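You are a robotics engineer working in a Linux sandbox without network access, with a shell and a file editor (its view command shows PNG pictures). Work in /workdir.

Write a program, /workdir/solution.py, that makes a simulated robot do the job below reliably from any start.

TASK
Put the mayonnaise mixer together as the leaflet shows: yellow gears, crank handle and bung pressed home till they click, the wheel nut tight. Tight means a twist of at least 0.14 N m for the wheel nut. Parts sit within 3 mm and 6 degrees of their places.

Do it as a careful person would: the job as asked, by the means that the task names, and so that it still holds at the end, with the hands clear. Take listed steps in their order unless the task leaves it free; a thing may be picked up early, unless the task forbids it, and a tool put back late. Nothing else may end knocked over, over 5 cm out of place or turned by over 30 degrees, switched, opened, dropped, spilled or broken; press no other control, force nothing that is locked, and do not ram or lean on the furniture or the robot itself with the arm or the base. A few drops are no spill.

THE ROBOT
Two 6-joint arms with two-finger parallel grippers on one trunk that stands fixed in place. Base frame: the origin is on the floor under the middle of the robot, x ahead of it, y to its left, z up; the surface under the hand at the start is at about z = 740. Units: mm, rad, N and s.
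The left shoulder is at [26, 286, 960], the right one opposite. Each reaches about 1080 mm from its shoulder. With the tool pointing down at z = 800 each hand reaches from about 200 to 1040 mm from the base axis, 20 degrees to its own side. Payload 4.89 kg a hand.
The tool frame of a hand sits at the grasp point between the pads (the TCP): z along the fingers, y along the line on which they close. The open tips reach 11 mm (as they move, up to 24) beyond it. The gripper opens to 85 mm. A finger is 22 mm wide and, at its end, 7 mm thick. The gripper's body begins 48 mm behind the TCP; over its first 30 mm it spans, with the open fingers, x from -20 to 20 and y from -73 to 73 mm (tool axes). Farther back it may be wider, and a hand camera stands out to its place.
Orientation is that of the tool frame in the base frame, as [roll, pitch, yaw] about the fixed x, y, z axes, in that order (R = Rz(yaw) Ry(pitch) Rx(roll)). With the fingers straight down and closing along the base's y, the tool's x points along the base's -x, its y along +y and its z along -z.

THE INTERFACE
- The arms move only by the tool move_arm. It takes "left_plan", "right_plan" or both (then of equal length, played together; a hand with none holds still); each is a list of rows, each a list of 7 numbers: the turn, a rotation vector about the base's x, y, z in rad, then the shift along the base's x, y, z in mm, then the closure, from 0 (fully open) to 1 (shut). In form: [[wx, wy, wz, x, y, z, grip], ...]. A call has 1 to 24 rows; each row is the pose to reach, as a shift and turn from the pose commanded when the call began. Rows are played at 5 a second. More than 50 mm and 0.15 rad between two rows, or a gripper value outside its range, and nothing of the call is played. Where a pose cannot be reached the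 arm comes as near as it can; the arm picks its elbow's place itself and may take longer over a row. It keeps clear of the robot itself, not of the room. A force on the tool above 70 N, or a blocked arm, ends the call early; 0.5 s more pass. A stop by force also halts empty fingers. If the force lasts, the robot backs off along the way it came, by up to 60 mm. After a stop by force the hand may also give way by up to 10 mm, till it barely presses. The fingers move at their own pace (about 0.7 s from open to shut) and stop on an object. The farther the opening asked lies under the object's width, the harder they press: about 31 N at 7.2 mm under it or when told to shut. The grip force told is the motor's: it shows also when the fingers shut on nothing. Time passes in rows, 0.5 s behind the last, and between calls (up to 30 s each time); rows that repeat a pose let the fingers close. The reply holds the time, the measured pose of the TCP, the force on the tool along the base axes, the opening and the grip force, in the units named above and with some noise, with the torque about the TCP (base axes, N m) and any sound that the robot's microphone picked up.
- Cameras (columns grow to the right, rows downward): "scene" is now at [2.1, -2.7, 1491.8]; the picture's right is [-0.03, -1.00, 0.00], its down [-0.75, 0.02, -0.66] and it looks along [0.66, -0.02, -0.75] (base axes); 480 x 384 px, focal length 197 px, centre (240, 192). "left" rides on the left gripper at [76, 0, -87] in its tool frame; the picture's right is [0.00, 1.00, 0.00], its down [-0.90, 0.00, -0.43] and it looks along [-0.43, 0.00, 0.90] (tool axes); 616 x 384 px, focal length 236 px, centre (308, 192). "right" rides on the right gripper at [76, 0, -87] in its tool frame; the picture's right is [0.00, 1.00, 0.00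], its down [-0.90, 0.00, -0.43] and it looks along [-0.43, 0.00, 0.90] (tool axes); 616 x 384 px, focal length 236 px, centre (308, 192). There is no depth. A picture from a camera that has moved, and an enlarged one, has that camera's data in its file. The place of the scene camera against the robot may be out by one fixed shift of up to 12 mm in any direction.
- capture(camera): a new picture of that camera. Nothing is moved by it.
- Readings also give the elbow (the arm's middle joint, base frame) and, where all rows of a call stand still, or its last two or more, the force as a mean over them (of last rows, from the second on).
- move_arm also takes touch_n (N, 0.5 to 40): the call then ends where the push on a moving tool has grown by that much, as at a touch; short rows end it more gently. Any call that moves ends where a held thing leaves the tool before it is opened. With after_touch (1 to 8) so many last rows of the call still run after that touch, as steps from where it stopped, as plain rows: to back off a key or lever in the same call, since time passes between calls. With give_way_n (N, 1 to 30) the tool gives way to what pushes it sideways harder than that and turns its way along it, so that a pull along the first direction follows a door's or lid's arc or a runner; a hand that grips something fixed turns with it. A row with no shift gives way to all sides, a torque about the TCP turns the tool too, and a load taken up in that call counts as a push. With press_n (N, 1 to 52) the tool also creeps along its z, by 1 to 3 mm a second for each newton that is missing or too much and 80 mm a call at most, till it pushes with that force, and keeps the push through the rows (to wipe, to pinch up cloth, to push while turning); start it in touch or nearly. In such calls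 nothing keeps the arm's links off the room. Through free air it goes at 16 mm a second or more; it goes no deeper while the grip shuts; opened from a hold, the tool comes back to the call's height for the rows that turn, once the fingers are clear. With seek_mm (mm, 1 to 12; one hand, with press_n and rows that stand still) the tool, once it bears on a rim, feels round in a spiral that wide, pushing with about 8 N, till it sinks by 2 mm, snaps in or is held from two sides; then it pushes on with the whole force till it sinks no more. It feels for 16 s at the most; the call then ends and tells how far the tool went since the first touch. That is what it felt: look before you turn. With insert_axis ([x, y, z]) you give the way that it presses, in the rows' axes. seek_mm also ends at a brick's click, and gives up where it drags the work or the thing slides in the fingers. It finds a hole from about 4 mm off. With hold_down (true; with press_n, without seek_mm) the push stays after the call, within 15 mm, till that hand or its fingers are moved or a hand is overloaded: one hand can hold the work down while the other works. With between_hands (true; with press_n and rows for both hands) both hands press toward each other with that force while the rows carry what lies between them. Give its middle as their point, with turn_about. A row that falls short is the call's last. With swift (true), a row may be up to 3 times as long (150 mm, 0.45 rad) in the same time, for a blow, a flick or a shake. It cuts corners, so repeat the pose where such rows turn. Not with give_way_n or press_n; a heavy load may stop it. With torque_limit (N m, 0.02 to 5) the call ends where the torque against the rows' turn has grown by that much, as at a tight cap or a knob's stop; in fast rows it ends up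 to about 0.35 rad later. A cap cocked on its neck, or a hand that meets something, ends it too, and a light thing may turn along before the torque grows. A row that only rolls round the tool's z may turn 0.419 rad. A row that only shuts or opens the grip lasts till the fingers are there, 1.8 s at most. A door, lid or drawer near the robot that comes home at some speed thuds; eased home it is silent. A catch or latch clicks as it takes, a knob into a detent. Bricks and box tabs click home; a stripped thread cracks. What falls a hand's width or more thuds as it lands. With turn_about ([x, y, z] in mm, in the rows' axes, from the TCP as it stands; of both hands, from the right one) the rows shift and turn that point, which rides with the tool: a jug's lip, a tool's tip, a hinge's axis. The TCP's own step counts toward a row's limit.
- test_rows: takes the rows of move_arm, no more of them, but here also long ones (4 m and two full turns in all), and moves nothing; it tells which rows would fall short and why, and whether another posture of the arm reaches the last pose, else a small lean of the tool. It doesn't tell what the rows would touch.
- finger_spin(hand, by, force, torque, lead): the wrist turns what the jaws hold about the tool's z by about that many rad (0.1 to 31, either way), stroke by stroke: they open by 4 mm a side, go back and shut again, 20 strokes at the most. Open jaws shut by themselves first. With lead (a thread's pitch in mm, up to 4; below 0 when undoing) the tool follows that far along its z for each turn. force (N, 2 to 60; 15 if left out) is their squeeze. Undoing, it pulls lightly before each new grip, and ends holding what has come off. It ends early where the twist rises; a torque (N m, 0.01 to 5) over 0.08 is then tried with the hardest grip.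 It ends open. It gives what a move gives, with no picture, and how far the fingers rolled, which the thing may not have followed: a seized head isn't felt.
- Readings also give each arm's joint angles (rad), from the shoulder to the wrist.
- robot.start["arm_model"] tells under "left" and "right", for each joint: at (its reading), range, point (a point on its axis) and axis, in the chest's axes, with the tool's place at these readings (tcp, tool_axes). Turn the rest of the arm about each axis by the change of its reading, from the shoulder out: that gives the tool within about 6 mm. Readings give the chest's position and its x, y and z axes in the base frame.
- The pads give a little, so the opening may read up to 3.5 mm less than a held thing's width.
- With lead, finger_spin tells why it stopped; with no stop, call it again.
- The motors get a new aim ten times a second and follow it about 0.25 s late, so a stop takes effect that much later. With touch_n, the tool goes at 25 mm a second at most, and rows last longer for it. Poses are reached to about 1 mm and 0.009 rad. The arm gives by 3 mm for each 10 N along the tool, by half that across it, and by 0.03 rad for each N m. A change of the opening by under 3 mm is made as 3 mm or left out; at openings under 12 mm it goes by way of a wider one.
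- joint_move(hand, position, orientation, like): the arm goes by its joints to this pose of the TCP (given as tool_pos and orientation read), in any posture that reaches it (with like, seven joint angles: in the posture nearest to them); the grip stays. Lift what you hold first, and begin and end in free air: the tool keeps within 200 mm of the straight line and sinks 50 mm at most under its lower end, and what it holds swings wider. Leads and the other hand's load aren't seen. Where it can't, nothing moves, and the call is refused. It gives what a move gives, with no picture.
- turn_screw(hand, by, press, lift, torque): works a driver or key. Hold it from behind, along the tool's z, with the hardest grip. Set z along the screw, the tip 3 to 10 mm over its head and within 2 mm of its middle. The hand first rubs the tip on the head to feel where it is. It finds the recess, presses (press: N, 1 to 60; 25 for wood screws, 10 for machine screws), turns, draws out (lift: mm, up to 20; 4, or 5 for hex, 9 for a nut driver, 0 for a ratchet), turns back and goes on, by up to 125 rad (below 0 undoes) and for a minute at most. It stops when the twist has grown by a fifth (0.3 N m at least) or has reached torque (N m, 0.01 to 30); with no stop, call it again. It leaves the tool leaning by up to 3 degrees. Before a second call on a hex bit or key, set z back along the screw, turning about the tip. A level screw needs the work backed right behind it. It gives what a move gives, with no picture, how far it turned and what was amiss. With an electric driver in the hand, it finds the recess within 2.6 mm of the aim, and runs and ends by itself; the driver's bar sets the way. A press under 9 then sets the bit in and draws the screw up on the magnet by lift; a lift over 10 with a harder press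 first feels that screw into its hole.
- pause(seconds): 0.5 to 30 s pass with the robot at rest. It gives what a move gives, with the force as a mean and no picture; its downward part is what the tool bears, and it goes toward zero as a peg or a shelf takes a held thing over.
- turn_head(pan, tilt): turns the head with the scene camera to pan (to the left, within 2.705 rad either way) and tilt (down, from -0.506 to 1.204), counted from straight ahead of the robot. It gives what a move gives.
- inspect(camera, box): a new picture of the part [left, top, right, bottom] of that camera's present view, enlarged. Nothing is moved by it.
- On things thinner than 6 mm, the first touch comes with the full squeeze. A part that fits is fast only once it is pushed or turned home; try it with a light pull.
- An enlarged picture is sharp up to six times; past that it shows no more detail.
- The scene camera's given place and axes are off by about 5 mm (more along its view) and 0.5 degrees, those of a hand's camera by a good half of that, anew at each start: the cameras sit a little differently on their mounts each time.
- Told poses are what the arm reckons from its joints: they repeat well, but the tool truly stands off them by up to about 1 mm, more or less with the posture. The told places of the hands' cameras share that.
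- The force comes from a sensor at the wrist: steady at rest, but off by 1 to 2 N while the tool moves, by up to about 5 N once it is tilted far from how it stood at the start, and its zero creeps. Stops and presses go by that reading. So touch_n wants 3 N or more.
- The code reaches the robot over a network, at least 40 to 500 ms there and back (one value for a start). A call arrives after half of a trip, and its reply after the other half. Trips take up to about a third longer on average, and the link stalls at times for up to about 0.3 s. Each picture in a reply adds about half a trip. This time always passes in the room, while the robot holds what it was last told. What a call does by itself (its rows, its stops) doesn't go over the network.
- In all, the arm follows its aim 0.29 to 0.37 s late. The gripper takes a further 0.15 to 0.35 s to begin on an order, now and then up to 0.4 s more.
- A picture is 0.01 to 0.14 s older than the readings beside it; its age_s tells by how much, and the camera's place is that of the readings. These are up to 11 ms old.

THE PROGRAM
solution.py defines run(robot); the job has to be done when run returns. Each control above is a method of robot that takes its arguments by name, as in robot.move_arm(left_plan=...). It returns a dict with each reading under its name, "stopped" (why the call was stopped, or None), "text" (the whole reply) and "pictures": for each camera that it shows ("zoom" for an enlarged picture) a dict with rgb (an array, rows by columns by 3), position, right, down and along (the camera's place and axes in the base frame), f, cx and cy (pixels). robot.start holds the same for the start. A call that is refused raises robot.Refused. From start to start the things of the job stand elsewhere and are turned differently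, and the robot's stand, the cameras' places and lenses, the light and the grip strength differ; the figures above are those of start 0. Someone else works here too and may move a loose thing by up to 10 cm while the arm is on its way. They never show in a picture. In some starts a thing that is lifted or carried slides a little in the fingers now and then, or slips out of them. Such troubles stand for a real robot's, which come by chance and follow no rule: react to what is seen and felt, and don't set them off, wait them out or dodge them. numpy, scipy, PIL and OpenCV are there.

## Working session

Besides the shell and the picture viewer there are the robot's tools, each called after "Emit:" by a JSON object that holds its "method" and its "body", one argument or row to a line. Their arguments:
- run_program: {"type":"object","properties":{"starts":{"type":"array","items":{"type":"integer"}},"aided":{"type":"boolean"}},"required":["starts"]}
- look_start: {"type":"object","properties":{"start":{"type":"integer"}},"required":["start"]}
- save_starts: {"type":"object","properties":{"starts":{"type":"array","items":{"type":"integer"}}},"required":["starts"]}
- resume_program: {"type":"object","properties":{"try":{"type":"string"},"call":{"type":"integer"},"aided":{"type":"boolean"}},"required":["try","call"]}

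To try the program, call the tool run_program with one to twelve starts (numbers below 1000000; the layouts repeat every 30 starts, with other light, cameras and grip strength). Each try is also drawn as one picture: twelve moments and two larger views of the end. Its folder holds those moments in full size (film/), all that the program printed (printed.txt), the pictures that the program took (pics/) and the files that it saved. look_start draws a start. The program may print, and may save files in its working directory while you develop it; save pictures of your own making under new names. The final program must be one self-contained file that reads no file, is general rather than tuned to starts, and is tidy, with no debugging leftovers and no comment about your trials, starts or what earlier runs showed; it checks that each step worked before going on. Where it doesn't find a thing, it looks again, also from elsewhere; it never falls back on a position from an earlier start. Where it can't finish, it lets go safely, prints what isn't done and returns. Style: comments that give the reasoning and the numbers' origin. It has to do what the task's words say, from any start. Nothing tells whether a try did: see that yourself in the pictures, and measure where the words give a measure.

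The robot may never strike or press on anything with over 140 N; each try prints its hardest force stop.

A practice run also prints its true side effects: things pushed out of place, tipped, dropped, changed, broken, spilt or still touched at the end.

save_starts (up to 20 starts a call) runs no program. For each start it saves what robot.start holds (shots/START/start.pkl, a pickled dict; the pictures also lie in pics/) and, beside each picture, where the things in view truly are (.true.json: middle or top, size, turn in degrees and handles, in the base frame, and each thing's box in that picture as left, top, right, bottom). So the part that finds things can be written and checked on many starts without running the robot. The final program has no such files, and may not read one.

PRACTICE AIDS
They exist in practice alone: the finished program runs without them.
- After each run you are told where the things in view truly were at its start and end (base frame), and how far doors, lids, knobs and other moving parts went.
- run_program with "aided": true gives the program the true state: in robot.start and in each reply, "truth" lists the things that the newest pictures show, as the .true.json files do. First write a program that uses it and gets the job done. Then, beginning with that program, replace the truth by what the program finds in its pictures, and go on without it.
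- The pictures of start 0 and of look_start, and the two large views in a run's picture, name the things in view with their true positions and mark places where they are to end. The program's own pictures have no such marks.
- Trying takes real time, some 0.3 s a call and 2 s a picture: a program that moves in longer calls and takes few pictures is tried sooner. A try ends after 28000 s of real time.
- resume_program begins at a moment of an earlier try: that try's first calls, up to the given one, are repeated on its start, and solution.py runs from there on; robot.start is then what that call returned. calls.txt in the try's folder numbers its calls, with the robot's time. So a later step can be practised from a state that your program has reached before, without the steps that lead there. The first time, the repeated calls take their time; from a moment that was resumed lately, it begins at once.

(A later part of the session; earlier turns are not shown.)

```bash
cd /workdir && cat src/f_job.py | head -420
```

```text
# ------------------------------------------------------------------ the job

LOOKOUT = 1120.0  # from this height a hand's camera sees a whole tray
LEAFLET = 850.0   # beyond this x the leaflet may stand, so no doubtful find there is followed up
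SEEN = 0.3        # edges agree to 0.4 ... 0.9 with a thing that is there, and to 0.25 at most by chance
# Where a part is tried again when it meets a rim: mm along the tool's x and y, and a turn for gear teeth.
# One camera judges x worst, since a shift along its line of sight hardly shows.
RETRIES = ((0, 0, 0), (0, 0, 0), (1.2, 0, 0), (-1.2, 0, 0), (0, 1.1, 0.07), (0, -1.1, -0.07), (2.3, 0, 0), (-2.3, 0, 0),
           (1.2, 1.2, -0.07), (-1.2, -1.2, 0.07), (1.2, -1.2, 0.14), (-1.2, 1.2, -0.14))
THREAD = 5.9  # mm, and as many turns, from where the nut rests on its post to where it is tight
MEETING = (400.0, 0.0, 1170.0)  # where one hand gives a part to the other: even an upturned wrist clears the table
TIGHT = 0.2   # N m: safely over the 0.14 asked, and too little to turn the jar on its pad


@dataclass(eq=False)
class Thing:
    kind: Kind
    pose: np.ndarray
    seated: bool = False
    held: np.ndarray = None  # its pose in the tool frame while it is gripped
    home: np.ndarray = None  # where it stood before
    fell: bool = False

    @property
    def body(self):
        return self.kind.solids, self.pose

    @property
    def middle(self):
        return apply(self.pose, [0, 0, self.kind.size[1] / 2])

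    def height_over(self, place):
        return self.pose[2, 3] - place[2, 3]


@dataclass
class Seat:
    """A part's place on its mate."""
    mate: Thing
    offset: tuple
    meshes: Thing = None  # the gear whose teeth it has to fit


def grasp_of(kind, pose, skew):
    """The tool's pose for gripping a part that stands so."""
    return pose @ pointing_down(np.add(kind.grip, fingertip(kind.width) * UP), skew)


def ruled_out(failures):
    """Of the places where a close look has shown no such thing, those where it has done so twice."""
    return [pose for pose in failures if sum(apart(pose, other) < 8 for other in failures) > 1]


def turns_of(kind):
    """The turns that leave a part as good as unturned."""
    return [pose_of(yaw=yaw) for yaw in np.arange(0, 2 * np.pi - 0.01, kind.period or np.pi / 36)]


class Job:
    def __init__(self, robot):
        self.left, self.right = Hand(robot, "left"), Hand(robot, "right")
        self.things, self.beaters = [], []
        self.jar = self.lid = None  # the lid counts here once it is on
        self.steps = ["first beater", "second beater", "lid", "first gear", "second gear", "crank wheel",
                      "wheel nut", "crank handle", "bung", "dripper", "needle"]

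    def assemble(self):
        left, right = self.left, self.right
        self.park(right)
        lid = self.find(left, LID, self.survey(left, (670, 340), enlarged=False))
        self.calibrate(left, lid)
        views = self.survey(left, lid.pose[:2, 3] - (90, 0))
        beaters = self.beaters = [self.find(left, BEATER, views) for _ in SOCKETS]
        self.find_jar(left)
        for beater, x in zip(beaters, SOCKETS):
            self.build_in(left, beater, Seat(self.jar, (x, 0, 16)))
        self.build_in(left, lid, Seat(self.jar, (0, 0, 86)))
        self.lid = lid
        self.park(left)

        self.calibrate(right, lid)
        views = self.survey(right, (660, -290))
        # The plain parts come last, when the places of the coloured ones are ruled out.
        first, second, wheel, dripper, bung, needle, handle, nut = (
            self.find(right, kind, views) for kind in (GEAR, GEAR, WHEEL, DRIPPER, BUNG, NEEDLE, HANDLE, NUT))
        self.things += [Thing(GEAR_TRAY, pose) for _, pose in self.finds(GEAR_TRAY, views)[:1]]
        self.build_in(right, first, Seat(beaters[0], (0, 0, 87)))
        self.build_in(right, second, Seat(beaters[1], (0, 0, 87), meshes=first))
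        self.build_in(right, wheel, Seat(lid, (POST, 0, 16), meshes=second))
        self.build_in(right, nut, Seat(lid, (POST, 0, 37.7 + THREAD)))
        self.build_in(right, handle, Seat(wheel, (PIN, 0, 12)))
        self.build_in(right, bung, Seat(lid, (*BUNG_HOLE, 4)))
        self.build_in(right, dripper, Seat(lid, (*DRIPPER_HOLE, 2)))
        self.build_in(right, needle, Seat(dripper, (0, 0, 8)))
        self.park(right)

    def build_in(self, hand, thing, seat):
        log(self.steps[0].upper())  #D
        for _ in range(4):
            try:
                holder = self.pick(hand, thing, seat)
                self.set_in(holder, thing, seat)
                thing.seated = self.finish(holder, thing)
            except Slipped:  # it is looked for first where it fell, which may be its seat
                log("  SLIPPED", thing.pose[:3, 3])  #D
                place = self.seat_pose(thing.kind, seat)
                below = pose_of([*thing.middle[:2], thing.kind.floor], yaw_of(thing.pose))
                thing.pose, thing.fell = place if apart(below, place) < 10 else below, True
            self.park(self.other(hand))
            if thing.seated:
                self.steps.pop(0)
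                return
        raise Trouble(f"the {thing.kind.name} would not stay in its place")

    def other(self, hand):
        return self.left if hand is self.right else self.right

    def put_down(self, hand):
        """Sets what the hand holds down at its home, which may lie a tray's floor lower than thought."""
        thing = hand.load
        self.travel(hand, thing.home @ inverse(thing.held))
        hand.steer(thing.held[:3, 3], thing.home[:3, 3], (35, 25))
        hand.feel_down(thing.height_over(thing.home) + 8)
        hand.open(hand.opening + 10)

    def withdraw(self):
        """Puts back what a hand still holds, and takes both hands out of the way."""
        for hand in (self.left, self.right):
            if hand.load:
                self.put_down(hand)
            self.park(hand)

    # -------------------------------------------------------------- keeping clear

    def bodies(self, but=()):
        return [thing.body for thing in self.things if thing not in but]

    def clear_height(self, hand):
        """The TCP's height at which the fingers and their load pass over everything."""
        tops = [thing.pose[2, 3] + thing.kind.size[1] for thing in self.things if thing is not hand.load]
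        hanging = max(hand.load.held[2, 3] if hand.load else 0, fingertip(hand.opening))
        return max(tops + [TRAY + BEATER.size[1]]) + 35 + hanging

    def rise_clear(self, hand):
        if self.clear_height(hand) > hand.pose[2, 3] + 3:
            hand.rise(self.clear_height(hand) - hand.pose[2, 3])

    def travel(self, hand, goal):
        hand.travel(goal, self.clear_height(hand))

    def park(self, hand):
        place = pointing_down([520, -400 * hand.inward, LOOKOUT])
        if not np.allclose(hand.pose, place, atol=[0.02, 0.02, 0.02, 3]):
            self.travel(hand, place)

    def awkwardness(self, thing, tools, opening, barred=()):
        """For each of the tool's poses at the thing: how near other things come, how far the wrist is turned,
        and how near it is to the barred headings, at which a grip has failed."""
        points = edges_from(tools[0][:3, 3] + 900 * UP, self.bodies(but=[thing]), 2.5)[0]
        costs = []
        for tool in tools:
            local = apply(inverse(tool), points)
            room = min(block.distance(local).min() for block in [*gripper(opening), WRIST])
            heading = heading_of(tool)
            costs.append(max(0.0, 7 - room) ** 2 + 2 * heading ** 2 + 1000 * (abs(heading) > MOST_HEADING)
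                         + sum(30 * max(0.0, 1 - abs(wrap(heading - failed))) for failed in barred))
        return np.array(costs)

    # -------------------------------------------------------------- looking for things

    def survey(self, hand, centre, enlarged=True):
        """Views of the table round the centre, as (view, middle, span): a whole one, then six enlarged."""
        centre = np.clip(centre, (520, -480), (700, 480))
        self.travel(hand, pointing_down([centre[0] - 60, centre[1], LOOKOUT]))
        hand.open(WIDE)
        middles = [centre + shift for shift in itertools.product((-130, 0, 130), (-100, 100))] if enlarged else []
        return [(hand.look(), centre, 220)] + [(hand.look(np.array([*m, TRAY + 25]), 170), m, 130) for m in middles]

    def finds(self, kind, views, but=None, wrong=()):
        """The likely places of this kind in the views, other than those that are taken or known to be wrong."""
        taken = [(thing.pose[:2, 3], 0.7 * (thing.kind.size[0] + kind.size[0])) for thing in self.things
                 if thing is not but and GEAR_TRAY not in (kind, thing.kind)]
        taken += [(pose[:2, 3], 8) for pose in wrong]
        found = [find for view, middle, span in (views[:1] if kind.large else views[1:])
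                 for find in search(view, kind, middle, span, taken, self.bodies(but=[but]))]
        log("  finds", kind.name, [(round(m, 2), p[:2, 3].round()) for m, p in distinct(found)[:3]])  #D
        return [(merit, pose) for merit, pose in distinct(found)
                if merit > (kind.least + 0.12 if pose[0, 3] < LEAFLET else kind.sure)]

    def seek(self, hand, kind, views, but=None, wrong=()):
        """The best place of this kind in the views and, while that is doubtful, in new ones from round about."""
        centre, found = views[0][1], self.finds(kind, views, but, wrong)
        for shift in ((70, -60), (-70, 60), (0, 180), (0, -180)):
            if found and found[0][0] > kind.sure:
                break
            views = self.survey(hand, centre + shift, enlarged=not kind.large)
            found = distinct(found + self.finds(kind, views, but, wrong))
        if not found:
            raise Trouble(f"the {kind.name} is nowhere to be seen standing")
        return found[0][1]

    def find(self, hand, kind, views):
        self.things.append(Thing(kind, self.seek(hand, kind, views)))
        return self.things[-1]

    def find_again(self, hand, thing, wrong=()):
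        views = self.survey(hand, thing.pose[:2, 3], enlarged=not thing.kind.large)
        thing.pose = self.seek(hand, thing.kind, views, thing, wrong)

    def confirm(self, hand, thing, tool):
        """Looks at the thing from this pose of the tool; tells whether it stands about where it was thought to."""
        self.travel(hand, tool)
        hand.move(tool)
        view = hand.look(thing.middle, 60 + 1.4 * max(thing.kind.size))
        pose, score = standing(view, thing.kind, thing.pose, 10, self.bodies(but=[thing]))
        log("  confirm", thing.kind.name, round(score, 2), (pose - thing.pose)[:3, 3], round(np.degrees(yaw_of(pose)), 1), np.sort(EVIDENCE[0])[-2:] if thing.kind.period > 2 and EVIDENCE else "")  #D
        if score >= thing.kind.least:
            thing.pose = pose
        return score >= thing.kind.least

    def find_jar(self, hand):
        jar = self.jar = self.find(hand, JAR, self.survey(hand, (660, 0), enlarged=False))
        jar.seated, wrong = True, []
        for heading in (0, -0.8, 0.8, 0):
            if self.confirm(hand, jar, pointing_down([*jar.pose[:2, 3], 980], heading) @ pose_of([-50, 0, 0])):
                return
            wrong.append(jar.pose)
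            self.find_again(hand, jar, ruled_out(wrong))
        raise Trouble("the jar can't be made out")

    def calibrate(self, hand, thing):
        """Finds how the hand's camera truly sits, from five views of the lid or jar with the wrist turned to and fro."""
        for _ in range(3):
            hand.open(WIDE)
            views = []
            for heading, height in ((1.57, 120), (1.57, 210), (0, 160), (-1.57, 210), (-1.57, 120)):
                self.travel(hand, pointing_down(thing.middle + height * UP, heading) @ pose_of([-25, 0, 0]))
                views.append(hand.look(thing.middle, 170))
            mount, move, misfit = true_mount(views, [thing.body], thing.pose, self.bodies(but=[thing]))
            log("calib", hand.side, mount[:3, 3], 1000 * turn_between(np.eye(4), mount), (move @ thing.pose - thing.pose)[:2, 3], round(misfit, 2))  #D
            if misfit < 0.5:  # views of a thing that stood still agree to 0.2 or 0.3 mm
                hand.mount = mount
                self.carry_along(thing, move)
                return
            if thing.seated:
                self.find_mixer(hand)
            else:
                self.find_again(hand, thing)
        raise Trouble(f"the {hand.side} camera's views of the {thing.kind.name} don't agree")

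    def carry_along(self, thing, move):
        """Takes note that the thing has moved, and with it all that is built together with it."""
        for other in self.things:
            if other is thing or (thing.seated and other.seated):
                other.pose = move @ other.pose

    def fit_mixer(self, view, reach, shift=(0, 0, 0)):
        """The mixer's move, within reach of the shift, that agrees best with the view, and how well it does.

        Once the lid is on, the jar is left out: little of it shows, and it is the lid's holes that count.
        """
        shown = [thing for thing in self.things if thing.seated and not (self.lid and thing is self.jar)]
        start = pose_of(shift)
        move, score = locate([view], moved(start, [thing.body for thing in shown]), start @ (self.lid or self.jar).pose,
                             (reach, reach, 0, 0, 0, reach / 70), self.bodies(but=shown))
        log("  mixer", round(score, 2), (move @ start @ (self.lid or self.jar).pose - (self.lid or self.jar).pose)[:2, 3], round(np.degrees(yaw_of(move)), 2))  #D
        return move @ start, score

    def find_mixer(self, hand):
        """Looks for the mixer from higher up and from either side, as far as someone may have moved it."""
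        finds, middle = [], (self.lid or self.jar).middle
        for aside in (0, 130, -130):
            self.travel(hand, pointing_down([middle[0], middle[1] + aside, 1060]))
            view = hand.look(middle, 330)
            finds += [self.fit_mixer(view, 25, shift) for shift in spots(*[(-80, -40, 0, 40, 80)] * 2, [0])]
        move, score = max(finds, key=lambda find: find[1])
        if score < SEEN:
            raise Trouble("the mixer is nowhere to be seen")
        self.carry_along(self.jar, move)

    # -------------------------------------------------------------- picking up

    def best_skew(self, thing, seat, barred):
        """The gripper's turn against the part that has most room, both where it stands and where it goes."""
        kind = thing.kind
        skews = np.arange(-36, 36) * np.pi / 36
        skews = skews[np.abs(wrap(skews, np.pi)) <= kind.skew + 1e-6]
        grasps = [grasp_of(kind, thing.pose, skew) for skew in skews]
        costs = self.awkwardness(thing, grasps, kind.width + 18, barred)
        if kind.period > 1:  # with a finer period the part goes in at whatever heading is best there
            place = self.seat_pose(kind, seat)
            costs += np.min([self.awkwardness(thing, [grasp_of(kind, place @ again, skew) for skew in skews],
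                                              kind.width + 10) for again in turns_of(kind)], axis=0)
        return skews[costs.argmin()]

    def pick(self, hand, thing, seat):
        """Grips the part and lifts it; gives the hand that holds it. A further try is made from another side."""
        kind, failures = thing.kind, []
        for _ in range(10):
            self.rise_clear(hand)
            hand.open(kind.width + 18)
            barred = [heading for pose, heading in failures if apart(pose, thing.pose) < 6]
            skew = self.best_skew(thing, seat, barred)
            grasp = grasp_of(kind, thing.pose, skew)
            if not self.confirm(hand, thing, shifted(grasp, 90 * UP)):
                if thing.fell and kind.name in FALLS:
                    return self.retrieve(hand, thing, seat)
                failures.append((thing.pose, heading_of(grasp)))
                self.find_again(hand, thing, ruled_out([pose for pose, _ in failures]))
                continue
            skew = self.best_skew(thing, seat, barred)
            if abs(heading_of(grasp_of(kind, thing.pose, skew)) - heading_of(grasp)) > 0.5:
                continue
            if self.grip(hand, thing, skew):
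                hand.rise(30)
                return hand
            failures.append((thing.pose, heading_of(grasp)))
        raise Trouble(f"the {kind.name} could not be gripped")

    def grip(self, hand, thing, skew):
        """Comes down round the part and shuts the fingers; tells whether they hold it."""
        kind, others = thing.kind, self.bodies(but=[thing])
        grasp = grasp_of(kind, thing.pose, skew)
        hand.move(shifted(grasp, (hand.pose[2, 3] - grasp[2, 3]) * UP))
        if not hand.steer(np.zeros(3), grasp[:3, 3], (12, 0)):
            log("  BUMPED", hand.pose[2, 3] - grasp[2, 3])  #D
            return False
        # Someone may have moved it while the hand came down.
        pose, score = standing(hand.look_at_grip(kind), kind, thing.pose, 2.5, others)
        log("  pre", round(score, 2), (pose - thing.pose)[:2, 3], round(np.degrees(yaw_of(pose)), 1), "heading", round(heading_of(hand.pose), 2), "off", (inverse(hand.pose) @ grasp_of(kind, pose, skew))[:3, 3])  #D
        if score < kind.least or apart(pose, thing.pose) > 2.5 or abs(yaw_of(inverse(thing.pose) @ pose)) > 0.25:
            return False
        thing.pose = thing.home = pose
        miss = grasp_of(kind, pose, skew)[:3, 3] - hand.pose[:3, 3]
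        if np.linalg.norm(miss) > 1:
            hand.shift(miss, touch_n=6)
        hand.open(0)
        if abs(hand.opening - kind.width) > 4:
            log("  WIDTH", hand.opening)  #D
            hand.open(kind.width + 18)
            return False
        # The jaws centre it, but it still stands on its foot: so its height is known.
        move, score = locate([hand.look_at_grip(kind)], [thing.body], hand.pads,
                             (1.5, 2.5, 0.2, 0.02, 0.02, 0.1 * bool(kind.period)), [*others, (kind.holder, pose)])
        thing.pose = move @ pose
        hand.hold(thing)
        log("  gripped", round(score, 2), hand.opening, thing.held[:3, 3], hand.reply[hand.side + "_grip_force"])  #D
        return True

    def check_grip(self, hand, view):
        """Measures anew how the part sits in the fingers; tells whether it sits as it did.

        The pads let it slide down and along them, tilt between them and, where it is round, roll.
        For a small part a fit that is that free is less exact, so it only counts where it agrees clearly better.
        """
        thing = hand.load
        roll, others = 0.03 if thing.kind.large else min(thing.kind.likeness / 2, 0.25), self.bodies(but=[thing])
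        slide = max(14, thing.kind.size[1] / 4.5)
        firm, firm_score = locate([view], [thing.body], hand.pads, (1, 1, 0.2, 0.02, 0.01, min(roll, 0.03)), others)
        free, free_score = locate([view], [thing.body], hand.pads, (6, 1, slide, 0.02, 0.22, roll), others)
        slid = free_score > firm_score + (-0.02 if thing.kind.large else 0.08)
        log("  grip", round(firm_score, 2), round(free_score, 2), *[np.concatenate([(inverse(hand.pose) @ m @ thing.pose - thing.held)[:3, 3], np.degrees(hand.pose[:3, :3].T @ turn_between(np.eye(4), m))]) for m in (firm, free)], "SLID" * (free_score > firm_score + 0.08))  #D
        if max(firm_score, free_score) < SEEN:
            return False
        before, thing.pose = thing.pose, (free if slid else firm) @ thing.pose
        thing.held = inverse(hand.pose) @ thing.pose
        return not slid or (np.linalg.norm((thing.pose - before)[:3, 3]) < 1.5
                            and np.linalg.norm(turn_between(before, thing.pose)) < 0.01)

    # -------------------------------------------------------------- parts that have fallen

    def retrieve(self, hand, thing, seat):
        """Picks up a part however it lies; gives the hand that then holds it in the usual way."""
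        if thing.kind.holder:
            thing.kind = replace(thing.kind, holder=())
        kind, fall, barred = thing.kind, FALLS[thing.kind.name], []
        for _ in range(5):
            self.find_fallen(hand, thing)
            if tilt_of(thing.pose) < 0.6:
                if self.grip_anew(hand, thing, seat, barred):
                    hand.rise(30)
                    return hand
            elif self.grip_fallen(hand, thing, fall.reach, fall.width, barred):
                return self.hand_over(hand, thing, seat)
            barred.append(heading_of(hand.pose))
            # With no room at its foot, a lying part is first moved by its top.
            if 0.6 < tilt_of(thing.pose) < 2 and self.grip_fallen(hand, thing, kind.grip[2] + 22, kind.width):
                self.lay_clear(hand, thing)
                barred = []
            self.rise_clear(hand)
        raise Trouble(f"the fallen {kind.name} could not be gripped")

    def find_fallen(self, hand, thing):
        kind = thing.kind
        reversal = pose_of([0, 0, kind.size[1]], axes=turn([0, np.pi, 0]))  # from afar its two ends look much alike
        for shift in ((0, 0), (0, -250), (0, 250)):
            views = self.survey(hand, thing.middle[:2] + shift)
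            finds = [(merit - apart(pose, thing.pose) / 1000, pose)  # most come to rest within a hand's width
                     for tilt in FALLS[kind.name].tilts for merit, pose in self.finds(lying(kind, tilt), views, thing)]
            for _, place in distinct(finds)[:3]:
                near = [place] + [pose for _, pose in finds if 0 < apart(pose, place) < kind.size[1] + 10]
                # So free a fit agrees to nearly 0.4 with a tray's rim.
                if self.measure(hand, thing, near + [place @ reversal], 0.35, max(kind.least, 0.4)):
                    return
        raise Trouble(f"the fallen {kind.name} is nowhere to be seen")

    def measure(self, hand, thing, guesses, lean, least):
        """Looks from two sides how the part lies; tells whether it is near one of the guessed poses."""
        kind, views = thing.kind, []
        middle = apply(guesses[0], [0, 0, kind.size[1] / 2])
        for heading in (-0.8, 0.8):
            tool = pointing_down(middle + 115 * UP, heading)
            self.travel(hand, tool)
            hand.move(tool, touch_n=8)
            views.append(hand.look(middle, 60 + 1.4 * max(kind.size)))
        fits = [freely(views, kind, guess @ pose_of(yaw=roll), lean, self.bodies(but=[thing]))
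                for guess in guesses for roll in np.arange(0, kind.likeness + 0.01, 0.55)]  # it may have rolled
        pose, score = max(fits, key=lambda fit: fit[1])
```

```bash
cd /workdir && sed -n '420,730p' src/f_job.py
```

```text
        pose, score = max(fits, key=lambda fit: fit[1])
        log("  measure", kind.name, [(round(s, 2), round(np.degrees(tilt_of(p)))) for p, s in fits], apply(pose, [0, 0, kind.size[1] / 2]), middle)  #D
        if score >= least:
            thing.pose = pose
        return score >= least

    def grip_anew(self, hand, thing, seat, barred):
        hand.open(thing.kind.width + 18)
        return self.grip(hand, thing, self.best_skew(thing, seat, barred))

    def grip_fallen(self, hand, thing, reach, width, barred=()):
        """Grips a part that is lying or upside down from above, with the pads reaching so far from its foot;
        tells whether they hold it."""
        axis = thing.pose[:3, 2]
        level = np.hypot(*axis[:2])
        # Across a level axis the pads reach 11 mm to either side, and they must end well below it.
        tips = apply(thing.pose, [0, 0, reach - 11 * level])
        tips[2] -= level * np.clip(tips[2] - TRAY - 1.5, 4, 8)
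        headings = wrap(np.arctan2(axis[1], axis[0]) + np.arange(0, 2 * np.pi, np.pi if level > 0.2 else np.pi / 10))
        grasps = [pointing_down(tips + fingertip(width) * UP, heading) for heading in headings]
        grasp = grasps[self.awkwardness(thing, grasps, width + 14, barred).argmin()]
        self.travel(hand, grasp)
        hand.open(width + 14)
        if not hand.steer(np.zeros(3), grasp[:3, 3], (30, 0)):  # the tips may meet the floor
            log("  BUMPED", hand.pose[2, 3] - grasp[2, 3])  #D
            if hand.pose[2, 3] > grasp[2, 3] + 3:
                return False
            hand.shift(1.5 * UP)
        hand.open(0)
        log("  foot", hand.opening, hand.pose[:3, 3], round(heading_of(hand.pose), 2))  #D
        if abs(hand.opening - width) > 4 or hand.opening < 1:
            hand.open(width + 14)
            return False
        thing.home = thing.pose
        hand.hold(thing)
        hand.rise(30)
        return True

    def lay_clear(self, hand, thing):
        """Lays the held part down again on the hand's side of the table, where there is most room."""
        holders = [(other.kind.holder, other.home) for other in self.things if other.kind.holder and other.seated]
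        taken = edges_from(thing.middle + 900 * UP, self.bodies() + holders, 2.5)[0]
        places = spots(np.arange(520, 761, 30), -hand.inward * np.arange(190, 431, 30), [0])
        place = max(places, key=lambda place: np.linalg.norm((taken - place)[:, :2], axis=1).min())
        log("  lay clear", place)  #D
        thing.home = shifted(thing.home, [*(place - thing.middle)[:2], 0])
        self.put_down(hand)

    def hand_over(self, giver, thing, seat):
        """Holds the part upright in the air, for the other hand to take it from above; gives that hand."""
        taker = self.other(giver)
        if not self.lid and taker is self.right:  # its camera hasn't been needed so far
            self.park(giver)
            self.calibrate(taker, self.jar)
            self.park(taker)
        # The part's top has to point inward, square to the arm, for the swing to set it upright.
        place = pointing_down([470, -170 * giver.inward, 960])
        self.travel(giver, place)
        heading = giver.inward * (giver.joints[0] - np.copysign(np.pi / 2, thing.held[0, 2]))
        giver.move(pointing_down(place[:3, 3], heading))
        start, posture, tilt = giver.pose, giver.joints, tilt_of(thing.pose)
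        giver.swing(start, posture, 0, tilt)
        swung = giver.pose
        try:
            if tilt > 2:  # it has swung up out of the other's reach
                giver.shift(MEETING - thing.pose[:3, 3])
            self.take_from(giver, thing, seat)
            return taker
        finally:
            self.park(taker)
            if tilt > 2:
                giver.move(swung)
            giver.swing(start, posture, tilt, 0)
            self.park(giver)

    def take_from(self, giver, thing, seat):
        taker, lay_at, barred = self.other(giver), thing.home[:2, 3], []
        self.things.append(Thing(Kind("hand", [*gripper(giver.opening), WRIST], {}, 0, 0, (0, 0)), giver.pose))
        try:
            for _ in range(3):
                taker.open(WIDE)
                if self.measure(taker, thing, [thing.pose], 0.1, SEEN) and self.grip_anew(taker, thing, seat, barred):
                    thing.home = pose_of([*lay_at, TRAY], yaw_of(thing.pose))
                    giver.open(min(giver.opening + 20, WIDE))
                    taker.rise(60)
                    return
                barred.append(heading_of(taker.pose))
                self.rise_clear(taker)
            raise Trouble(f"the {thing.kind.name} could not be passed from hand to hand")
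        finally:
            self.things.pop()

    # -------------------------------------------------------------- setting in

    def seat_pose(self, kind, seat):
        """Where the part belongs: square to the jar as in the leaflet, but with its teeth in its neighbour's gaps."""
        square = yaw_of((self.lid or self.jar).pose)
        place, yaw = apply(seat.mate.pose, seat.offset), square
        if seat.meshes:
            # As many pitches as the neighbour is turned on from facing this part with a gap, this one turns back.
            yaw -= wrap((yaw_of(seat.meshes.pose) - square) / GEAR_PITCH - 0.5, 1.0) * kind.likeness
            place[:2] += 0.4 * unit(place[:2] - seat.meshes.pose[:2, 3])  # the play goes to the teeth's favour
        if kind is LID:  # the shafts may lean in their sockets; meet them halfway
            place[:2] += 0.5 * (np.mean([beater.pose[:2, 3] for beater in self.beaters], axis=0)
                                - apply(self.jar.pose, [np.mean(SOCKETS), 0, 0])[:2])
        return pose_of(place, yaw)

    def goal_for(self, thing, seat, heading=None):
        """The part's pose in its seat, turned so that the gripper has most room there, or nearest to the heading."""
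        place, kind = self.seat_pose(thing.kind, seat), thing.kind
        places = [place @ again for again in turns_of(kind)]
        tools = [place @ inverse(thing.held) for place in places]
        if heading is None:
            return places[self.awkwardness(thing, tools, kind.width + 10).argmin()]
        return places[np.argmin([abs(heading_of(tool) - heading) for tool in tools])]

    def sight_seat(self, hand, seat):
        """Looks at the seat past the held part, from straight over it: there the arm errs as it will further down."""
        thing = hand.load
        for _ in range(3):
            place = self.goal_for(thing, seat)
            tool = shifted(place @ inverse(thing.held), (thing.kind.entry + 55) * UP)
            if thing.kind is LID:  # it would hide the jar
                tool = shifted(tool, 110 * self.jar.pose[:3, 1])
            self.travel(hand, tool)
            view = hand.look(place[:3, 3] + 15 * UP, 120 if self.lid else 150)
            move, score = self.fit_mixer(view, 7)
            if score > SEEN:
                self.carry_along(self.jar, move)
                for other in self.beaters if thing.kind is LID else filter(None, (seat.mate, seat.meshes)):
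                    self.refine(view, other)
                return
            self.find_mixer(hand)
        raise Trouble("the mixer can't be made out")

    def refine(self, view, thing):
        """Finds where a built-in part has settled within its play, and how it has turned."""
        spin, others = 0.01 if thing.kind.large else thing.kind.likeness / 2, self.bodies(but=[thing])
        move, score = locate([view], [thing.body], thing.pose, (1, 1, 0, 0, 0, spin), others)
        log("  refine", thing.kind.name, round(score, 2), (move @ thing.pose - thing.pose)[:2, 3], round(np.degrees(yaw_of(move)), 1))  #D
        if score > SEEN:
            thing.pose = move @ thing.pose
            if thing.kind is WHEEL:
                thing.pose = truest_turn(view, WHEEL, thing.pose, others)
                log("  wheel turn", round(np.degrees(yaw_of(thing.pose)), 1), EVIDENCE[0][0], EVIDENCE[0][1:].max())  #D

    def line_up(self, hand, seat):
        """Brings the part upright over its seat and looks that neither it nor the mixer has shifted; gives its goal."""
        thing, kind = hand.load, hand.load.kind
        for _ in range(4):
            place = self.goal_for(thing, seat, heading_of(hand.pose))
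            hand.move(shifted(place @ inverse(thing.held), max(thing.height_over(place), kind.entry + 15) * UP))
            hand.steer(thing.held[:3, 3], place[:3, 3], [kind.entry + 12])
            view = hand.look_at_grip(kind)
            steady = self.check_grip(hand, view)
            move, score = self.fit_mixer(view, 3)
            if score > SEEN and apart(move @ place, place) > 1.5:
                self.sight_seat(hand, seat)
            elif steady:
                break
        return self.goal_for(thing, seat, heading_of(hand.pose))

    def set_in(self, hand, thing, seat):
        """Sets the held part into its seat; where it meets a rim, it is lifted and tried a little aside."""
        kind = thing.kind
        for attempt, (*aside, twist) in enumerate(RETRIES):
            if attempt % 4 < 2:
                self.sight_seat(hand, seat)
            place = self.line_up(hand, seat)
            if seat.meshes and twist:
                hand.shift(np.zeros(3), twist * UP)
            aim = place[:3, 3] + hand.pose[:3, :2] @ aside
            hand.clicked = False
            if hand.steer(thing.held[:3, 3], aim, kind.entry + np.array([7, 4, 2])):
                log("  aim", aside, "miss", hand.pose[:3, :2].T @ (apply(hand.pose, thing.held[:3, 3]) - aim), "tilt", round(np.degrees(tilt_of(hand.pose @ thing.held)), 2), "heading", round(heading_of(hand.pose), 2))  #D
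                hand.feel_down(thing.height_over(place) + 4)
            log("  touch", kind.name, round(thing.height_over(place), 1), hand.reply[hand.side + "_wrist_force"])  #D
            if self.push_home(hand, place):
                hand.load, thing.pose = None, place
                return
            log("  MISS")  #D
            hand.rise(max(5.0, kind.entry + 15 - thing.height_over(place)))
        raise Trouble(f"the {kind.name} would not go into its place")

    @staticmethod
    def push_home(hand, place):
        """Pushes a part that has entered its mate down to its seat; tells whether it is there.

        The click fits take 12 to 20 N; the others only rub. Heights are good to 1 mm, after a slide to
        3 mm. Only the lid, the nut and the click fits can catch that near their seats.
        """
        thing = hand.load
        kind, height = thing.kind, thing.height_over(place)
        if height < -2.5:  # it has gone down beside its mate
            return False
        if height < max(kind.entry - 3, kind.snug):  # else it stands on a rim
            for more in (0, 3, 6, 9):
                if hand.clicked if kind.snug else height < 1.2:
                    break
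                hand.press((24 if height < kind.snug else 10) + more)
                before, height = height, thing.height_over(place)
                log("  press", more, round(height, 1), hand.clicked, hand.reply[hand.side + "_wrist_force"])  #D
                if height < -3.5 or height > max(3.0, before - 1):  # it slides in the fingers, or is stuck
                    break
        return hand.clicked or height < (1.6 if kind.snug or kind in (LID, NUT) else 4.5)

    # -------------------------------------------------------------- making fast

    def finish(self, hand, thing):
        """Makes fast the part that was set in, and lets it go; tells whether it then sits in its place."""
        kind = thing.kind
        if kind is NUT and not self.tighten(hand, thing):
            return False
        hand.open(kind.width + 10)
        hand.rise(70)
        if kind.snug and not hand.clicked:
            self.press_on_top(hand, thing)
        if not self.in_place(hand, thing):
            return False
        if kind.snug and not hand.clicked:
            raise Trouble(f"the {kind.name} did not click")
        return True

    @staticmethod
    def tighten(hand, nut):
        """Runs the nut down its thread; tells whether it came tight at the thread's end."""
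        start, rolled = hand.pose[:3, 3], 0.0
        for _ in range(5):  # enough for the thread and half as much again
            if rolled:  # the fingers creep up with each stroke; to keep their bite they go down ahead of the nut
                hand.open(NUT.width + 10)
                hand.shift(start - min(THREAD + 1, rolled / (2 * np.pi) + 2) * UP - hand.pose[:3, 3], touch_n=6)
            rolled += hand.spin(13, TIGHT)
            if hand.stopped and "twist" in hand.stopped:
                if rolled > 2 * np.pi * (THREAD - 2):
                    nut.pose = shifted(nut.pose, -THREAD * UP)
                    return True
                log("  JAM", rolled)  #D
                hand.spin(-rolled - 1, 2 * TIGHT)  # it jams, so it went on askew: off with it, to be set on anew
                hand.feel_down(6)
                break
        else:
            if hand.stopped:
                raise Trouble(f"the wheel nut would not come tight: {hand.stopped}")
        log("  NOTTIGHT", rolled)  #D
        hand.open(NUT.width + 10)
        return False

    @staticmethod
    def press_on_top(hand, thing):
        """Clicks a part home with the shut fingertips, where the grip was too weak for it."""
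        log("  NOCLICK")  #D
        top = apply(thing.pose, [0, 0, thing.kind.size[1]])
        hand.open(0)
        hand.steer([0, 0, fingertip(0)], top, thing.kind.entry + np.array([12, 4]))
        hand.feel_down(thing.kind.entry + 8)
        for force in (28, 38):
            if not hand.clicked and hand.pose[2, 3] - fingertip(0) > top[2] - 3.5:  # else it isn't there
                hand.press(force)
                log("  top press", force, hand.pose[2, 3] - fingertip(0) - top[2], hand.clicked)  #D
        hand.rise(60)
        hand.open(thing.kind.width + 10)

    def in_place(self, hand, thing):
        """Looks whether the part sits where it belongs, from up to three sides.

        If it doesn't but is seen near there, it is given the place where it stands instead.
        """
        kind, heading = thing.kind, heading_of(hand.pose)
        spin, sights = 0.05 if kind.large else kind.likeness / 2, []
        for aside in (0, 1, -1):
            if aside:
                self.travel(hand, pointing_down(thing.middle + 100 * UP, np.clip(heading, -1, 1) + aside))
            view = hand.look(thing.middle, 130)
            move, score = self.fit_mixer(view, 6)
            if score > SEEN:
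                self.carry_along(self.jar, move)
                thing.pose = move @ thing.pose
            move, score = locate([view], [thing.body], thing.pose, (1.2, 1.2, 8, 0.08, 0.08, spin),
                                 self.bodies(but=[thing]))
            pose = move @ thing.pose
            log("  result", kind.name, round(score, 2), (pose - thing.pose)[:3, 3], "tilt", round(np.degrees(tilt_of(pose)), 1), "yaw", round(np.degrees(yaw_of(move)), 1), "t", hand.reply["time_s"])  #D
            # One view tells the height to 2.5 mm; the touch has told it better, so this looks for gross faults.
            if score > SEEN and np.linalg.norm((pose - thing.pose)[:3, 3]) < 4.5 and tilt_of(pose) < 0.1:
                self.refine(view, thing)
                return True
            sights.append((score, pose))
        log("  NOTINPLACE")  #D
        score, pose = max(sights, key=lambda sight: sight[0])
        if score > kind.least:
            thing.pose = pose_of(pose[:3, 3], yaw_of(pose))
        return False


def run(robot):
    job = Job(robot)
    JOB[:] = [job]  #D
    try:
        job.assemble()
    except (Trouble, Slipped, robot.Refused) as trouble:
        print(f"Stopped: {trouble}. Not done: {', '.join(job.steps) or 'taking the hands away'}.")
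        try:
            job.withdraw()
        except (Trouble, Slipped, robot.Refused) as trouble:
            print(f"The hands could not be taken away: {trouble}.")
    finally:  #D
        save_views()  #D
```

```bash
cd /workdir && cat src/d_vision.py
```

```text
# ------------------------------------------------------------------ pictures

class View:
    """A hand camera's picture, with the place of that camera and of its gripper."""

    def __init__(self, picture, mount, tool, opening, cast=(0, 0)):
        self.rgb = np.asarray(picture["rgb"], np.float32)
        self.f, self.centre = picture["f"], np.array([picture["cx"], picture["cy"]]) - 0.5
        axes = np.column_stack([picture[key] for key in ("right", "down", "along")])
        self.told = pose_of(picture["position"], axes=Rotation.from_matrix(axes).as_matrix())
        self.camera = self.told @ mount
        self.gripper, self.tips = (gripper(opening), tool), apply(tool, [0, 0, fingertip(opening)])
        self.smooth = cv2.GaussianBlur(self.rgb, (0, 0), 0.8)
        self.cast, self.fields, self.colours = cast, {}, {}
        self.blind = np.zeros(self.rgb.shape[:2], np.uint8)
        for block in self.gripper[0]:
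            corners = spots(*zip(np.maximum(block.low - 2, [-99, -99, -60]), block.high + 2))
            cv2.fillConvexPoly(self.blind, cv2.convexHull(self.project(apply(tool, corners)).astype(np.int32)), 1)

    @property
    def eye(self):
        return self.camera[:3, 3]

    def project(self, points):
        local = (points - self.eye) @ self.camera[:3, :3]
        return self.centre + self.f * local[..., :2] / np.maximum(local[..., 2:], 1.0)

    def shows(self, points):
        """Whether the points lie within the picture and, if they are below the fingertips, not behind the gripper."""
        pixels = self.project(points)
        within = np.all((pixels > 3) & (pixels < np.array(self.blind.shape[::-1]) - 4), axis=-1)
        return within & ((self.read(self.blind, pixels) == 0) | (points[..., 2] > self.tips[2] - 30))

    def scale(self, point):
        """Pixels for each mm at that point."""
        return self.f / max((point - self.eye) @ self.camera[:3, 2], 1.0)

    def read(self, image, pixels):
        column = np.clip(np.rint(pixels[..., 0]).astype(int), 0, image.shape[1] - 1)
        row = np.clip(np.rint(pixels[..., 1]).astype(int), 0, image.shape[0] - 1)
        return image[row, column]

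    def tints(self):
        """At each pixel the logarithms of red and of blue over green, which don't change with the light's strength."""
        levels = np.log(self.smooth + 4)
        return levels[..., ::2] - levels[..., 1:2]

    def cast_on_fingers(self, opening):
        """The picture's colour cast, from the grey fingers; the wood's glow alone tints them by 0.05 and -0.06."""
        across = np.outer((-1, 1), opening / 2 + np.arange(3, 8)).ravel()
        sides = apply(self.gripper[1], spots([11], across, fingertip(opening) - np.arange(6, 34, 2)))
        return np.median(self.read(self.tints(), self.project(sides)), axis=0) - (0.05, -0.06)

    def coloured(self, colour, points):
        """The share of the points (last axis but one) that show this colour.

        The bounds lie midway between the parts and the wood or the grey trays.
        """
        if not self.colours:
            red, blue = np.moveaxis(self.tints() - self.cast, 2, 0)
            light = self.smooth.mean(axis=2)
            light /= cv2.blur(light, (101, 101)) + 1
            grey = (np.abs(red) < 0.16) & (np.abs(blue) < 0.35)
            blur = 1.2 * self.scale(points.reshape(-1, 3)[0])
            busy = cv2.GaussianBlur(np.abs(self.edge_field(0)) ** 2, (0, 0), blur)
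            self.colours = {"busy": busy > 0.12, "calm": busy < 0.12, "bare": (busy < 0.12) & grey,
                            "yellow": (blue < -0.7) & (red > 0) & (red < 0.55), "red": red > 0.6,
                            "blue": blue - red > 0.28, "green": (red < -0.27) & (blue < -0.25),
                            "cool": red < 0.08, "grey": grey, "pale": grey & (light > 0.85),
                            "dark": (light < 0.75) & (np.abs(red) < 0.25) & (np.abs(blue) < 0.3)}
        return (self.read(self.colours[colour], self.project(points)) & self.shows(points)).mean(axis=-1)

    def edge_field(self, slack):
        """At each pixel the edge's doubled angle as a complex number, of size 1 for a clear edge.

        Contrast counts against the brightness nearby, so that shade and sun weigh alike, and
        grain of any direction averages out. Edges are widened by `slack` pixels.
        """
        slack = round(2 * slack) / 2 if slack >= 0.75 else 0
        if 0 not in self.fields:
            image = cv2.GaussianBlur(self.rgb, (0, 0), 1.1)
            level = cv2.GaussianBlur(self.rgb.mean(axis=2), (0, 0), 3)[..., None] + 25
            slope = (cv2.Sobel(image, cv2.CV_32F, 1, 0) + 1j * cv2.Sobel(image, cv2.CV_32F, 0, 1)) / (8 * level)
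            field = (slope ** 2).mean(axis=2)
            self.fields[0] = field / (np.abs(field) + 0.016 ** 2)  # 1.6 % a pixel is twice the grain
        if slack not in self.fields:
            real, imaginary = (cv2.GaussianBlur(np.ascontiguousarray(part), (0, 0), slack)
                               for part in (self.fields[0].real, self.fields[0].imag))
            field = (real + 1j * imaginary) * np.hypot(1, slack / 1.8)
            self.fields[slack] = field / np.maximum(np.abs(field), 1)
        return self.fields[slack]

    def edges_of(self, bodies, others=(), gap=1.2):
        """Those edges of the bodies that this picture should show: points and directions, in the base frame."""
        points, along = edges_from(self.eye, bodies, gap)
        keep = self.shows(points)
        keep[keep] = ~hidden(points[keep], self.eye, [self.gripper, *bodies, *others])
        return points[keep], along[keep]

    def normals(self, points, along):
        way = unit(self.project(points + 0.1 * along) - self.project(points))
        return way[..., ::-1] * [1, -1]

    def agreement(self, points, along, slack):
        """How well edges of the picture lie on these (1: all do); leading axes hold rival poses."""
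        normal = self.normals(points, along)
        wanted = (normal[..., 0] - 1j * normal[..., 1]) ** 2
        found = self.read(self.edge_field(slack), self.project(points))
        return ((found * wanted).real * self.shows(points)).mean(axis=-1)

    def misfits(self, points, along, reach):
        """For each point: the offset in pixels to the best edge within reach, that edge's weight,
        and the pixels that the point goes toward it for each mm along the base axes."""
        pixels, normal = self.project(points), self.normals(points, along)
        offsets = np.arange(-np.ceil(reach) - 1.5, np.ceil(reach) + 1.6, 0.5)
        profile = 0
        for aside in (-1.5, 0, 1.5):
            places = (pixels + aside * normal[:, ::-1] * [1, -1])[:, None] + offsets[:, None] * normal[:, None]
            profile = profile + cv2.remap(self.smooth, places.astype(np.float32), None, cv2.INTER_CUBIC,
                                          borderMode=cv2.BORDER_REPLICATE) / 3
        slope = np.sqrt(((profile[:, 2:] - profile[:, :-2]) ** 2).mean(axis=2))
        slope /= profile.mean(axis=(1, 2))[:, None] + 25
        before, peak, after, offsets = slope[:, :-2], slope[:, 1:-1], slope[:, 2:], offsets[2:-2]
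        strength = np.where((peak >= before) & (peak > after), peak ** 2 / (peak ** 2 + 0.03 ** 2), 0)
        best = np.arange(len(points)), (strength * np.exp(-(offsets / reach) ** 2)).argmax(axis=1)
        bend = np.minimum(before[best] - 2 * peak[best] + after[best], -1e-9)
        offset = offsets[best[1]] + 0.25 * np.clip((before[best] - after[best]) / bend, -1, 1)
        gain = np.stack([((self.project(points + step) - self.project(points - step)) * normal).sum(axis=1)
                         for step in 0.5 * np.eye(3)], axis=1)
        return offset, strength[best] / (1 + (offset / (0.4 * reach)) ** 2), gain


def edges_from(eye, bodies, gap):
    """The bodies' edges as points and directions, about `gap` apart as the eye sees them."""
    points, along = [], []
    for solids, pose in bodies:
        local = np.vstack([edge for solid in solids for edge in solid.edges(apply(inverse(pose), eye), gap)])
        points.append(apply(pose, local[:, :3]))
        along.append(local[:, 3:] @ pose[:3, :3].T)
    points, along = np.vstack(points), np.vstack(along)
    seen_length = np.cumsum(np.linalg.norm(np.cross(along, unit(eye - points)), axis=1))
    keep = np.diff(np.floor(seen_length), prepend=-1) > 0
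    return points[keep], along[keep]


def carried(moves, points, along):
    """Edges after a move, or after each of many."""
    turns = np.swapaxes(moves[..., :3, :3], -1, -2)
    return points @ turns + moves[..., None, :3, 3], along @ turns


def moved(move, bodies):
    return [(solids, move @ pose) for solids, pose in bodies]


def thinned(points, along, count):
    keep = np.unique(np.linspace(0, len(points) - 1, count).astype(int))
    return points[keep], along[keep]


# ------------------------------------------------------------------ finding things

FEWEST_EDGES = 25  # with fewer edge points in sight a thing counts as not seen


def scan(sights, frame, leeway):
    """The best step on ever finer grids, along those axes where the edges may be off by over 1 mm.

    A sight is a view with the points and directions of the edges that it should show.
    """
    sights = [(view, *thinned(points, along, 300)) for view, points, along in sights]
    points = sights[0][1]
    squares = (apply(inverse(frame), points) ** 2).mean(axis=0)
    lever = np.concatenate([np.ones(3), np.sqrt(squares.sum() - squares)])
    step, span = np.zeros(6), leeway * lever
    while (span > 1).any():
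        wide = span > 1
        pitch = max(0.6, (np.prod(2 * span[wide]) / 2500) ** (1 / wide.sum()))
        counts = (span / pitch).astype(int) * wide
        trials = step + np.array(list(itertools.product(*(range(-n, n + 1) for n in counts)))) * pitch / lever
        slack = 0.55 * pitch * sights[0][0].scale(points.mean(axis=0))
        scores = np.concatenate([agreement(sights, moves_in(frame, trials[k:k + 100]), slack)
                                 for k in range(0, len(trials), 100)])  # in batches, to spare memory
        step = trials[np.argmax(scores - 0.01 * ((trials / leeway) ** 2).sum(axis=1))]
        span = np.minimum(span, pitch if counts.any() else 0)
    return step


def agreement(sights, moves, slack):
    return np.mean([view.agreement(*carried(moves, points, along), slack) for view, points, along in sights], axis=0)


def locate(views, bodies, frame, leeway, others=()):
    """The move that lays the bodies on their edges in the views, and how well they then agree.

    The leeway tells how far they may be off, along and about the frame's axes (two standard deviations).
    """
    leeway = np.maximum(leeway, 1e-5)
    sights = [(view, *view.edges_of(bodies, others)) for view in views]
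    if any(len(points) < FEWEST_EDGES for _, points, _ in sights):
        return np.eye(4), 0.0
    step = scan(sights, frame, leeway)
    move = moves_in(frame, step)
    sights = [(view, *carried(inverse(move), *view.edges_of(moved(move, bodies), others))) for view in views]
    if any(len(points) < FEWEST_EDGES for _, points, _ in sights):
        return np.eye(4), 0.0
    for reach in (1.3, 1.0, 0.7, 0.7, 0.7):
        stiffness, pull = np.diag(4 / leeway ** 2), -4 * step / leeway ** 2
        for view, points, along in sights:
            points, along = carried(move, points, along)
            scale = view.scale(points.mean(axis=0))
            offset, weight, gain = view.misfits(points, along, max(2.0, reach * scale))
            # An edge is good to 0.2 mm and 0.4 pixels, and ten neighbouring points err alike.
            weight = weight / (10 * ((0.2 * scale) ** 2 + 0.4 ** 2))
            pivot = (move @ frame)[:3, 3]
            levers = np.hstack([gain @ frame[:3, :3], np.cross(points - pivot, gain) @ frame[:3, :3]])
            stiffness += levers.T @ (levers * weight[:, None])
            pull += levers.T @ (weight * offset)
        step = step + np.linalg.solve(stiffness, pull)
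        move = moves_in(frame, step)
    return move, float(agreement(sights, move, 0.25 * view.scale(points.mean(axis=0))))


def paintwork(view, kind, poses):
    """How far the picture has the kind's colours where it would have them at each of these poses."""
    return np.min([view.coloured(colour, carried(poses, points, points)[0])
                    for colour, points in kind.paint.items()], axis=0)


def truest_turn(view, kind, pose, others=()):
    """Of the turns at which the thing looks nearly the same, the one that the view speaks for.

    Each edge point speaks for a turn or against it, so that one which merely puts its telling
    feature out of sight gains nothing. Where the view doesn't tell, the pose stays as it is.
    """
    rivals = [pose @ pose_of(yaw=yaw) for yaw in np.arange(0, kind.period - 0.01, kind.likeness)]
    edges = [view.edges_of([(kind.solids, rival)], others) for rival in rivals]
    counts = np.array([len(points) for points, _ in edges])
    if counts.min() < FEWEST_EDGES:
        return pose
    evidence = (np.array([view.agreement(*edge, 1) for edge in edges]) - 0.3) * counts / counts.max()
    evidence += [0.2 * paintwork(view, kind, rival) for rival in rivals]
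    evidence[0] += 0.04  # the wheel's pin, the least such feature, counts 0.08; chance up to 0.03
    EVIDENCE[:] = [evidence]  #D
    return rivals[evidence.argmax()]


def standing(view, kind, guess, reach, others=()):
    """The pose of a thing that stands upright within reach of the guess, and how well its edges agree."""
    pose, score, solids = guess, 0.0, [*kind.solids, *kind.holder]
    for spin in (0.25 if kind.large else kind.likeness / 2, kind.likeness / 20):
        frame = pose @ inverse(kind.rest)
        move, score = locate([view], [(solids, pose)], frame, (reach, reach, 0, 0, 0, spin), others)
        pose, reach = move @ pose, 1.0
        if score and kind.period > kind.likeness:
            pose = truest_turn(view, kind, pose, others)
    return pose, score


def search(view, kind, centre, span, taken=(), others=()):
    """Where things of this kind may stand within span of the centre: (merit, pose), the likeliest first.

    The merit is the edges' agreement and up to 0.3 more for the colours.
    Places with the wrong colours drop out at once, and so do those taken, given as (middle, radius).
    """
    solids = [*kind.solids, *kind.holder]
    pitch, spin = (4.0, 0.09) if kind.large else (2.0, 3.6 / kind.size[0])
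    yaws = np.arange(0, kind.period if kind.large else max(kind.likeness, 0.01), spin)
    tile = 64  # over this width the outline that the eye sees hardly changes
    inner = spots(*[np.arange(0, tile, pitch) - tile / 2] * 2, [0])
    steps = np.arange(-np.ceil(span / tile - 0.5), np.ceil(span / tile - 0.5) + 1) * tile
    rough = []
    for middle in spots(centre[0] + steps, centre[1] + steps, [kind.floor]):
        places = middle + inner
        for place, radius in taken:
            places = places[np.linalg.norm(places[:, :2] - place, axis=1) > radius]
        for yaw in yaws if view.shows(places).any() else ():
            poses = np.tile(pose_of(yaw=yaw) @ kind.rest, (len(places), 1, 1))
            poses[:, :3, 3] += places
            paint = paintwork(view, kind, poses)
            if paint.max() > 0.5:
                poses, paint = poses[paint > 0.5], paint[paint > 0.5]
                eye = apply(inverse(pose_of(middle, yaw) @ kind.rest), view.eye)
                points, along = thinned(*edges_from(eye, [(solids, np.eye(4))], 2.0), 150)
                seen = ~hidden(points, eye, [(solids, np.eye(4))])
                merit = 0.3 * paint + view.agreement(*carried(poses, points[seen], along[seen]),
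                                                     0.55 * pitch * view.scale(middle))
                rough.append((merit.max(), poses[merit.argmax()]))
    found = []
    for _, guess in distinct(rough)[:4]:
        pose, score = standing(view, kind, guess, pitch + 2, others)
        points = edges_from(view.eye, [(solids, pose)], 4.0)[0]
        in_sight = np.mean(view.shows(points) & ~hidden(points, view.eye, others))
        found.append((score * np.sqrt(in_sight) + 0.3 * paintwork(view, kind, pose), pose))
    return distinct(found)


def freely(views, kind, guess, lean, others=()):
    """The pose of a part that may be off the guess in every way, from views from two sides, and how well it agrees."""
    pose, score = guess, 0.0
    rough = (6, 6, max(6, 0.6 * lean * kind.size[1]), lean, lean, 0)
    for leeway in (rough, (1.5, 1.5, 1.5, lean / 3, lean / 3, kind.likeness / 2)):
        move, score = locate(views, [(kind.solids, pose)], pose @ pose_of([0, 0, kind.size[1] / 2]), leeway, others)
        pose = move @ pose
    return truest_turn(views[-1], kind, pose, others) if kind.period > kind.likeness else pose, score


def distinct(finds):
    """Of finds (merit, pose) the best at each place, in order of merit."""
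    kept = []
    for merit, pose in sorted(finds, key=lambda find: -find[0]):
        if all(apart(pose, other) > 15 for _, other in kept):
            kept.append((merit, pose))
    return kept


def true_mount(views, bodies, frame, others=()):
    """How the camera truly sits against its told place, from views of something that stood still.

    A wrong mount puts the thing elsewhere in each view; the right one makes them all agree.
    Gives the mount, the move of the bodies and the largest misfit of a view, in mm.
    """
    def take(values):  # the mount counts in units of the errors that the task states: 3 mm and 0.3 degrees
        mount = moves_in(np.eye(4), values[:6] * [3, 3, 3, 0.005, 0.005, 0.005])
        for view in views:
            view.camera = view.told @ mount
        return mount, moves_in(frame, [values[6], values[7], 0, 0, 0, values[8] / 60])

    def misfits(values):
        move = take(values)[1]
        return [((view.project(apply(move, points)) - pixels) * normal).sum(axis=1)
                for view, points, pixels, normal in marks]

    values = np.zeros(9)
    for leeways in ([(16, 16, 0, 0, 0, 0.05), (2, 2, 9, 0, 0, 0.01)], [(1, 1, 1, 0, 0, 0.01)]):
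        marks = []
        for view in views:
            move = take(values)[1]
            for leeway in leeways:
                move = locate([view], moved(move, bodies), move @ frame, leeway, others)[0] @ move
            points, along = view.edges_of(moved(move, bodies), others)
            if len(points) < FEWEST_EDGES:
                return np.eye(4), np.eye(4), np.inf
            offset, weight, _ = view.misfits(points, along, 2.5)
            normal = view.normals(points, along)
            marks.append((view, apply(inverse(move), points), view.project(points) + normal * offset[:, None],
                          normal * np.sqrt(weight)[:, None] / view.scale(frame[:3, 3])))
        values = least_squares(lambda trial: np.concatenate([*misfits(trial), 2 * trial[:6]]), values).x
    return *take(values), max(float(np.sqrt(np.mean(misfit ** 2))) for misfit in misfits(values))
```

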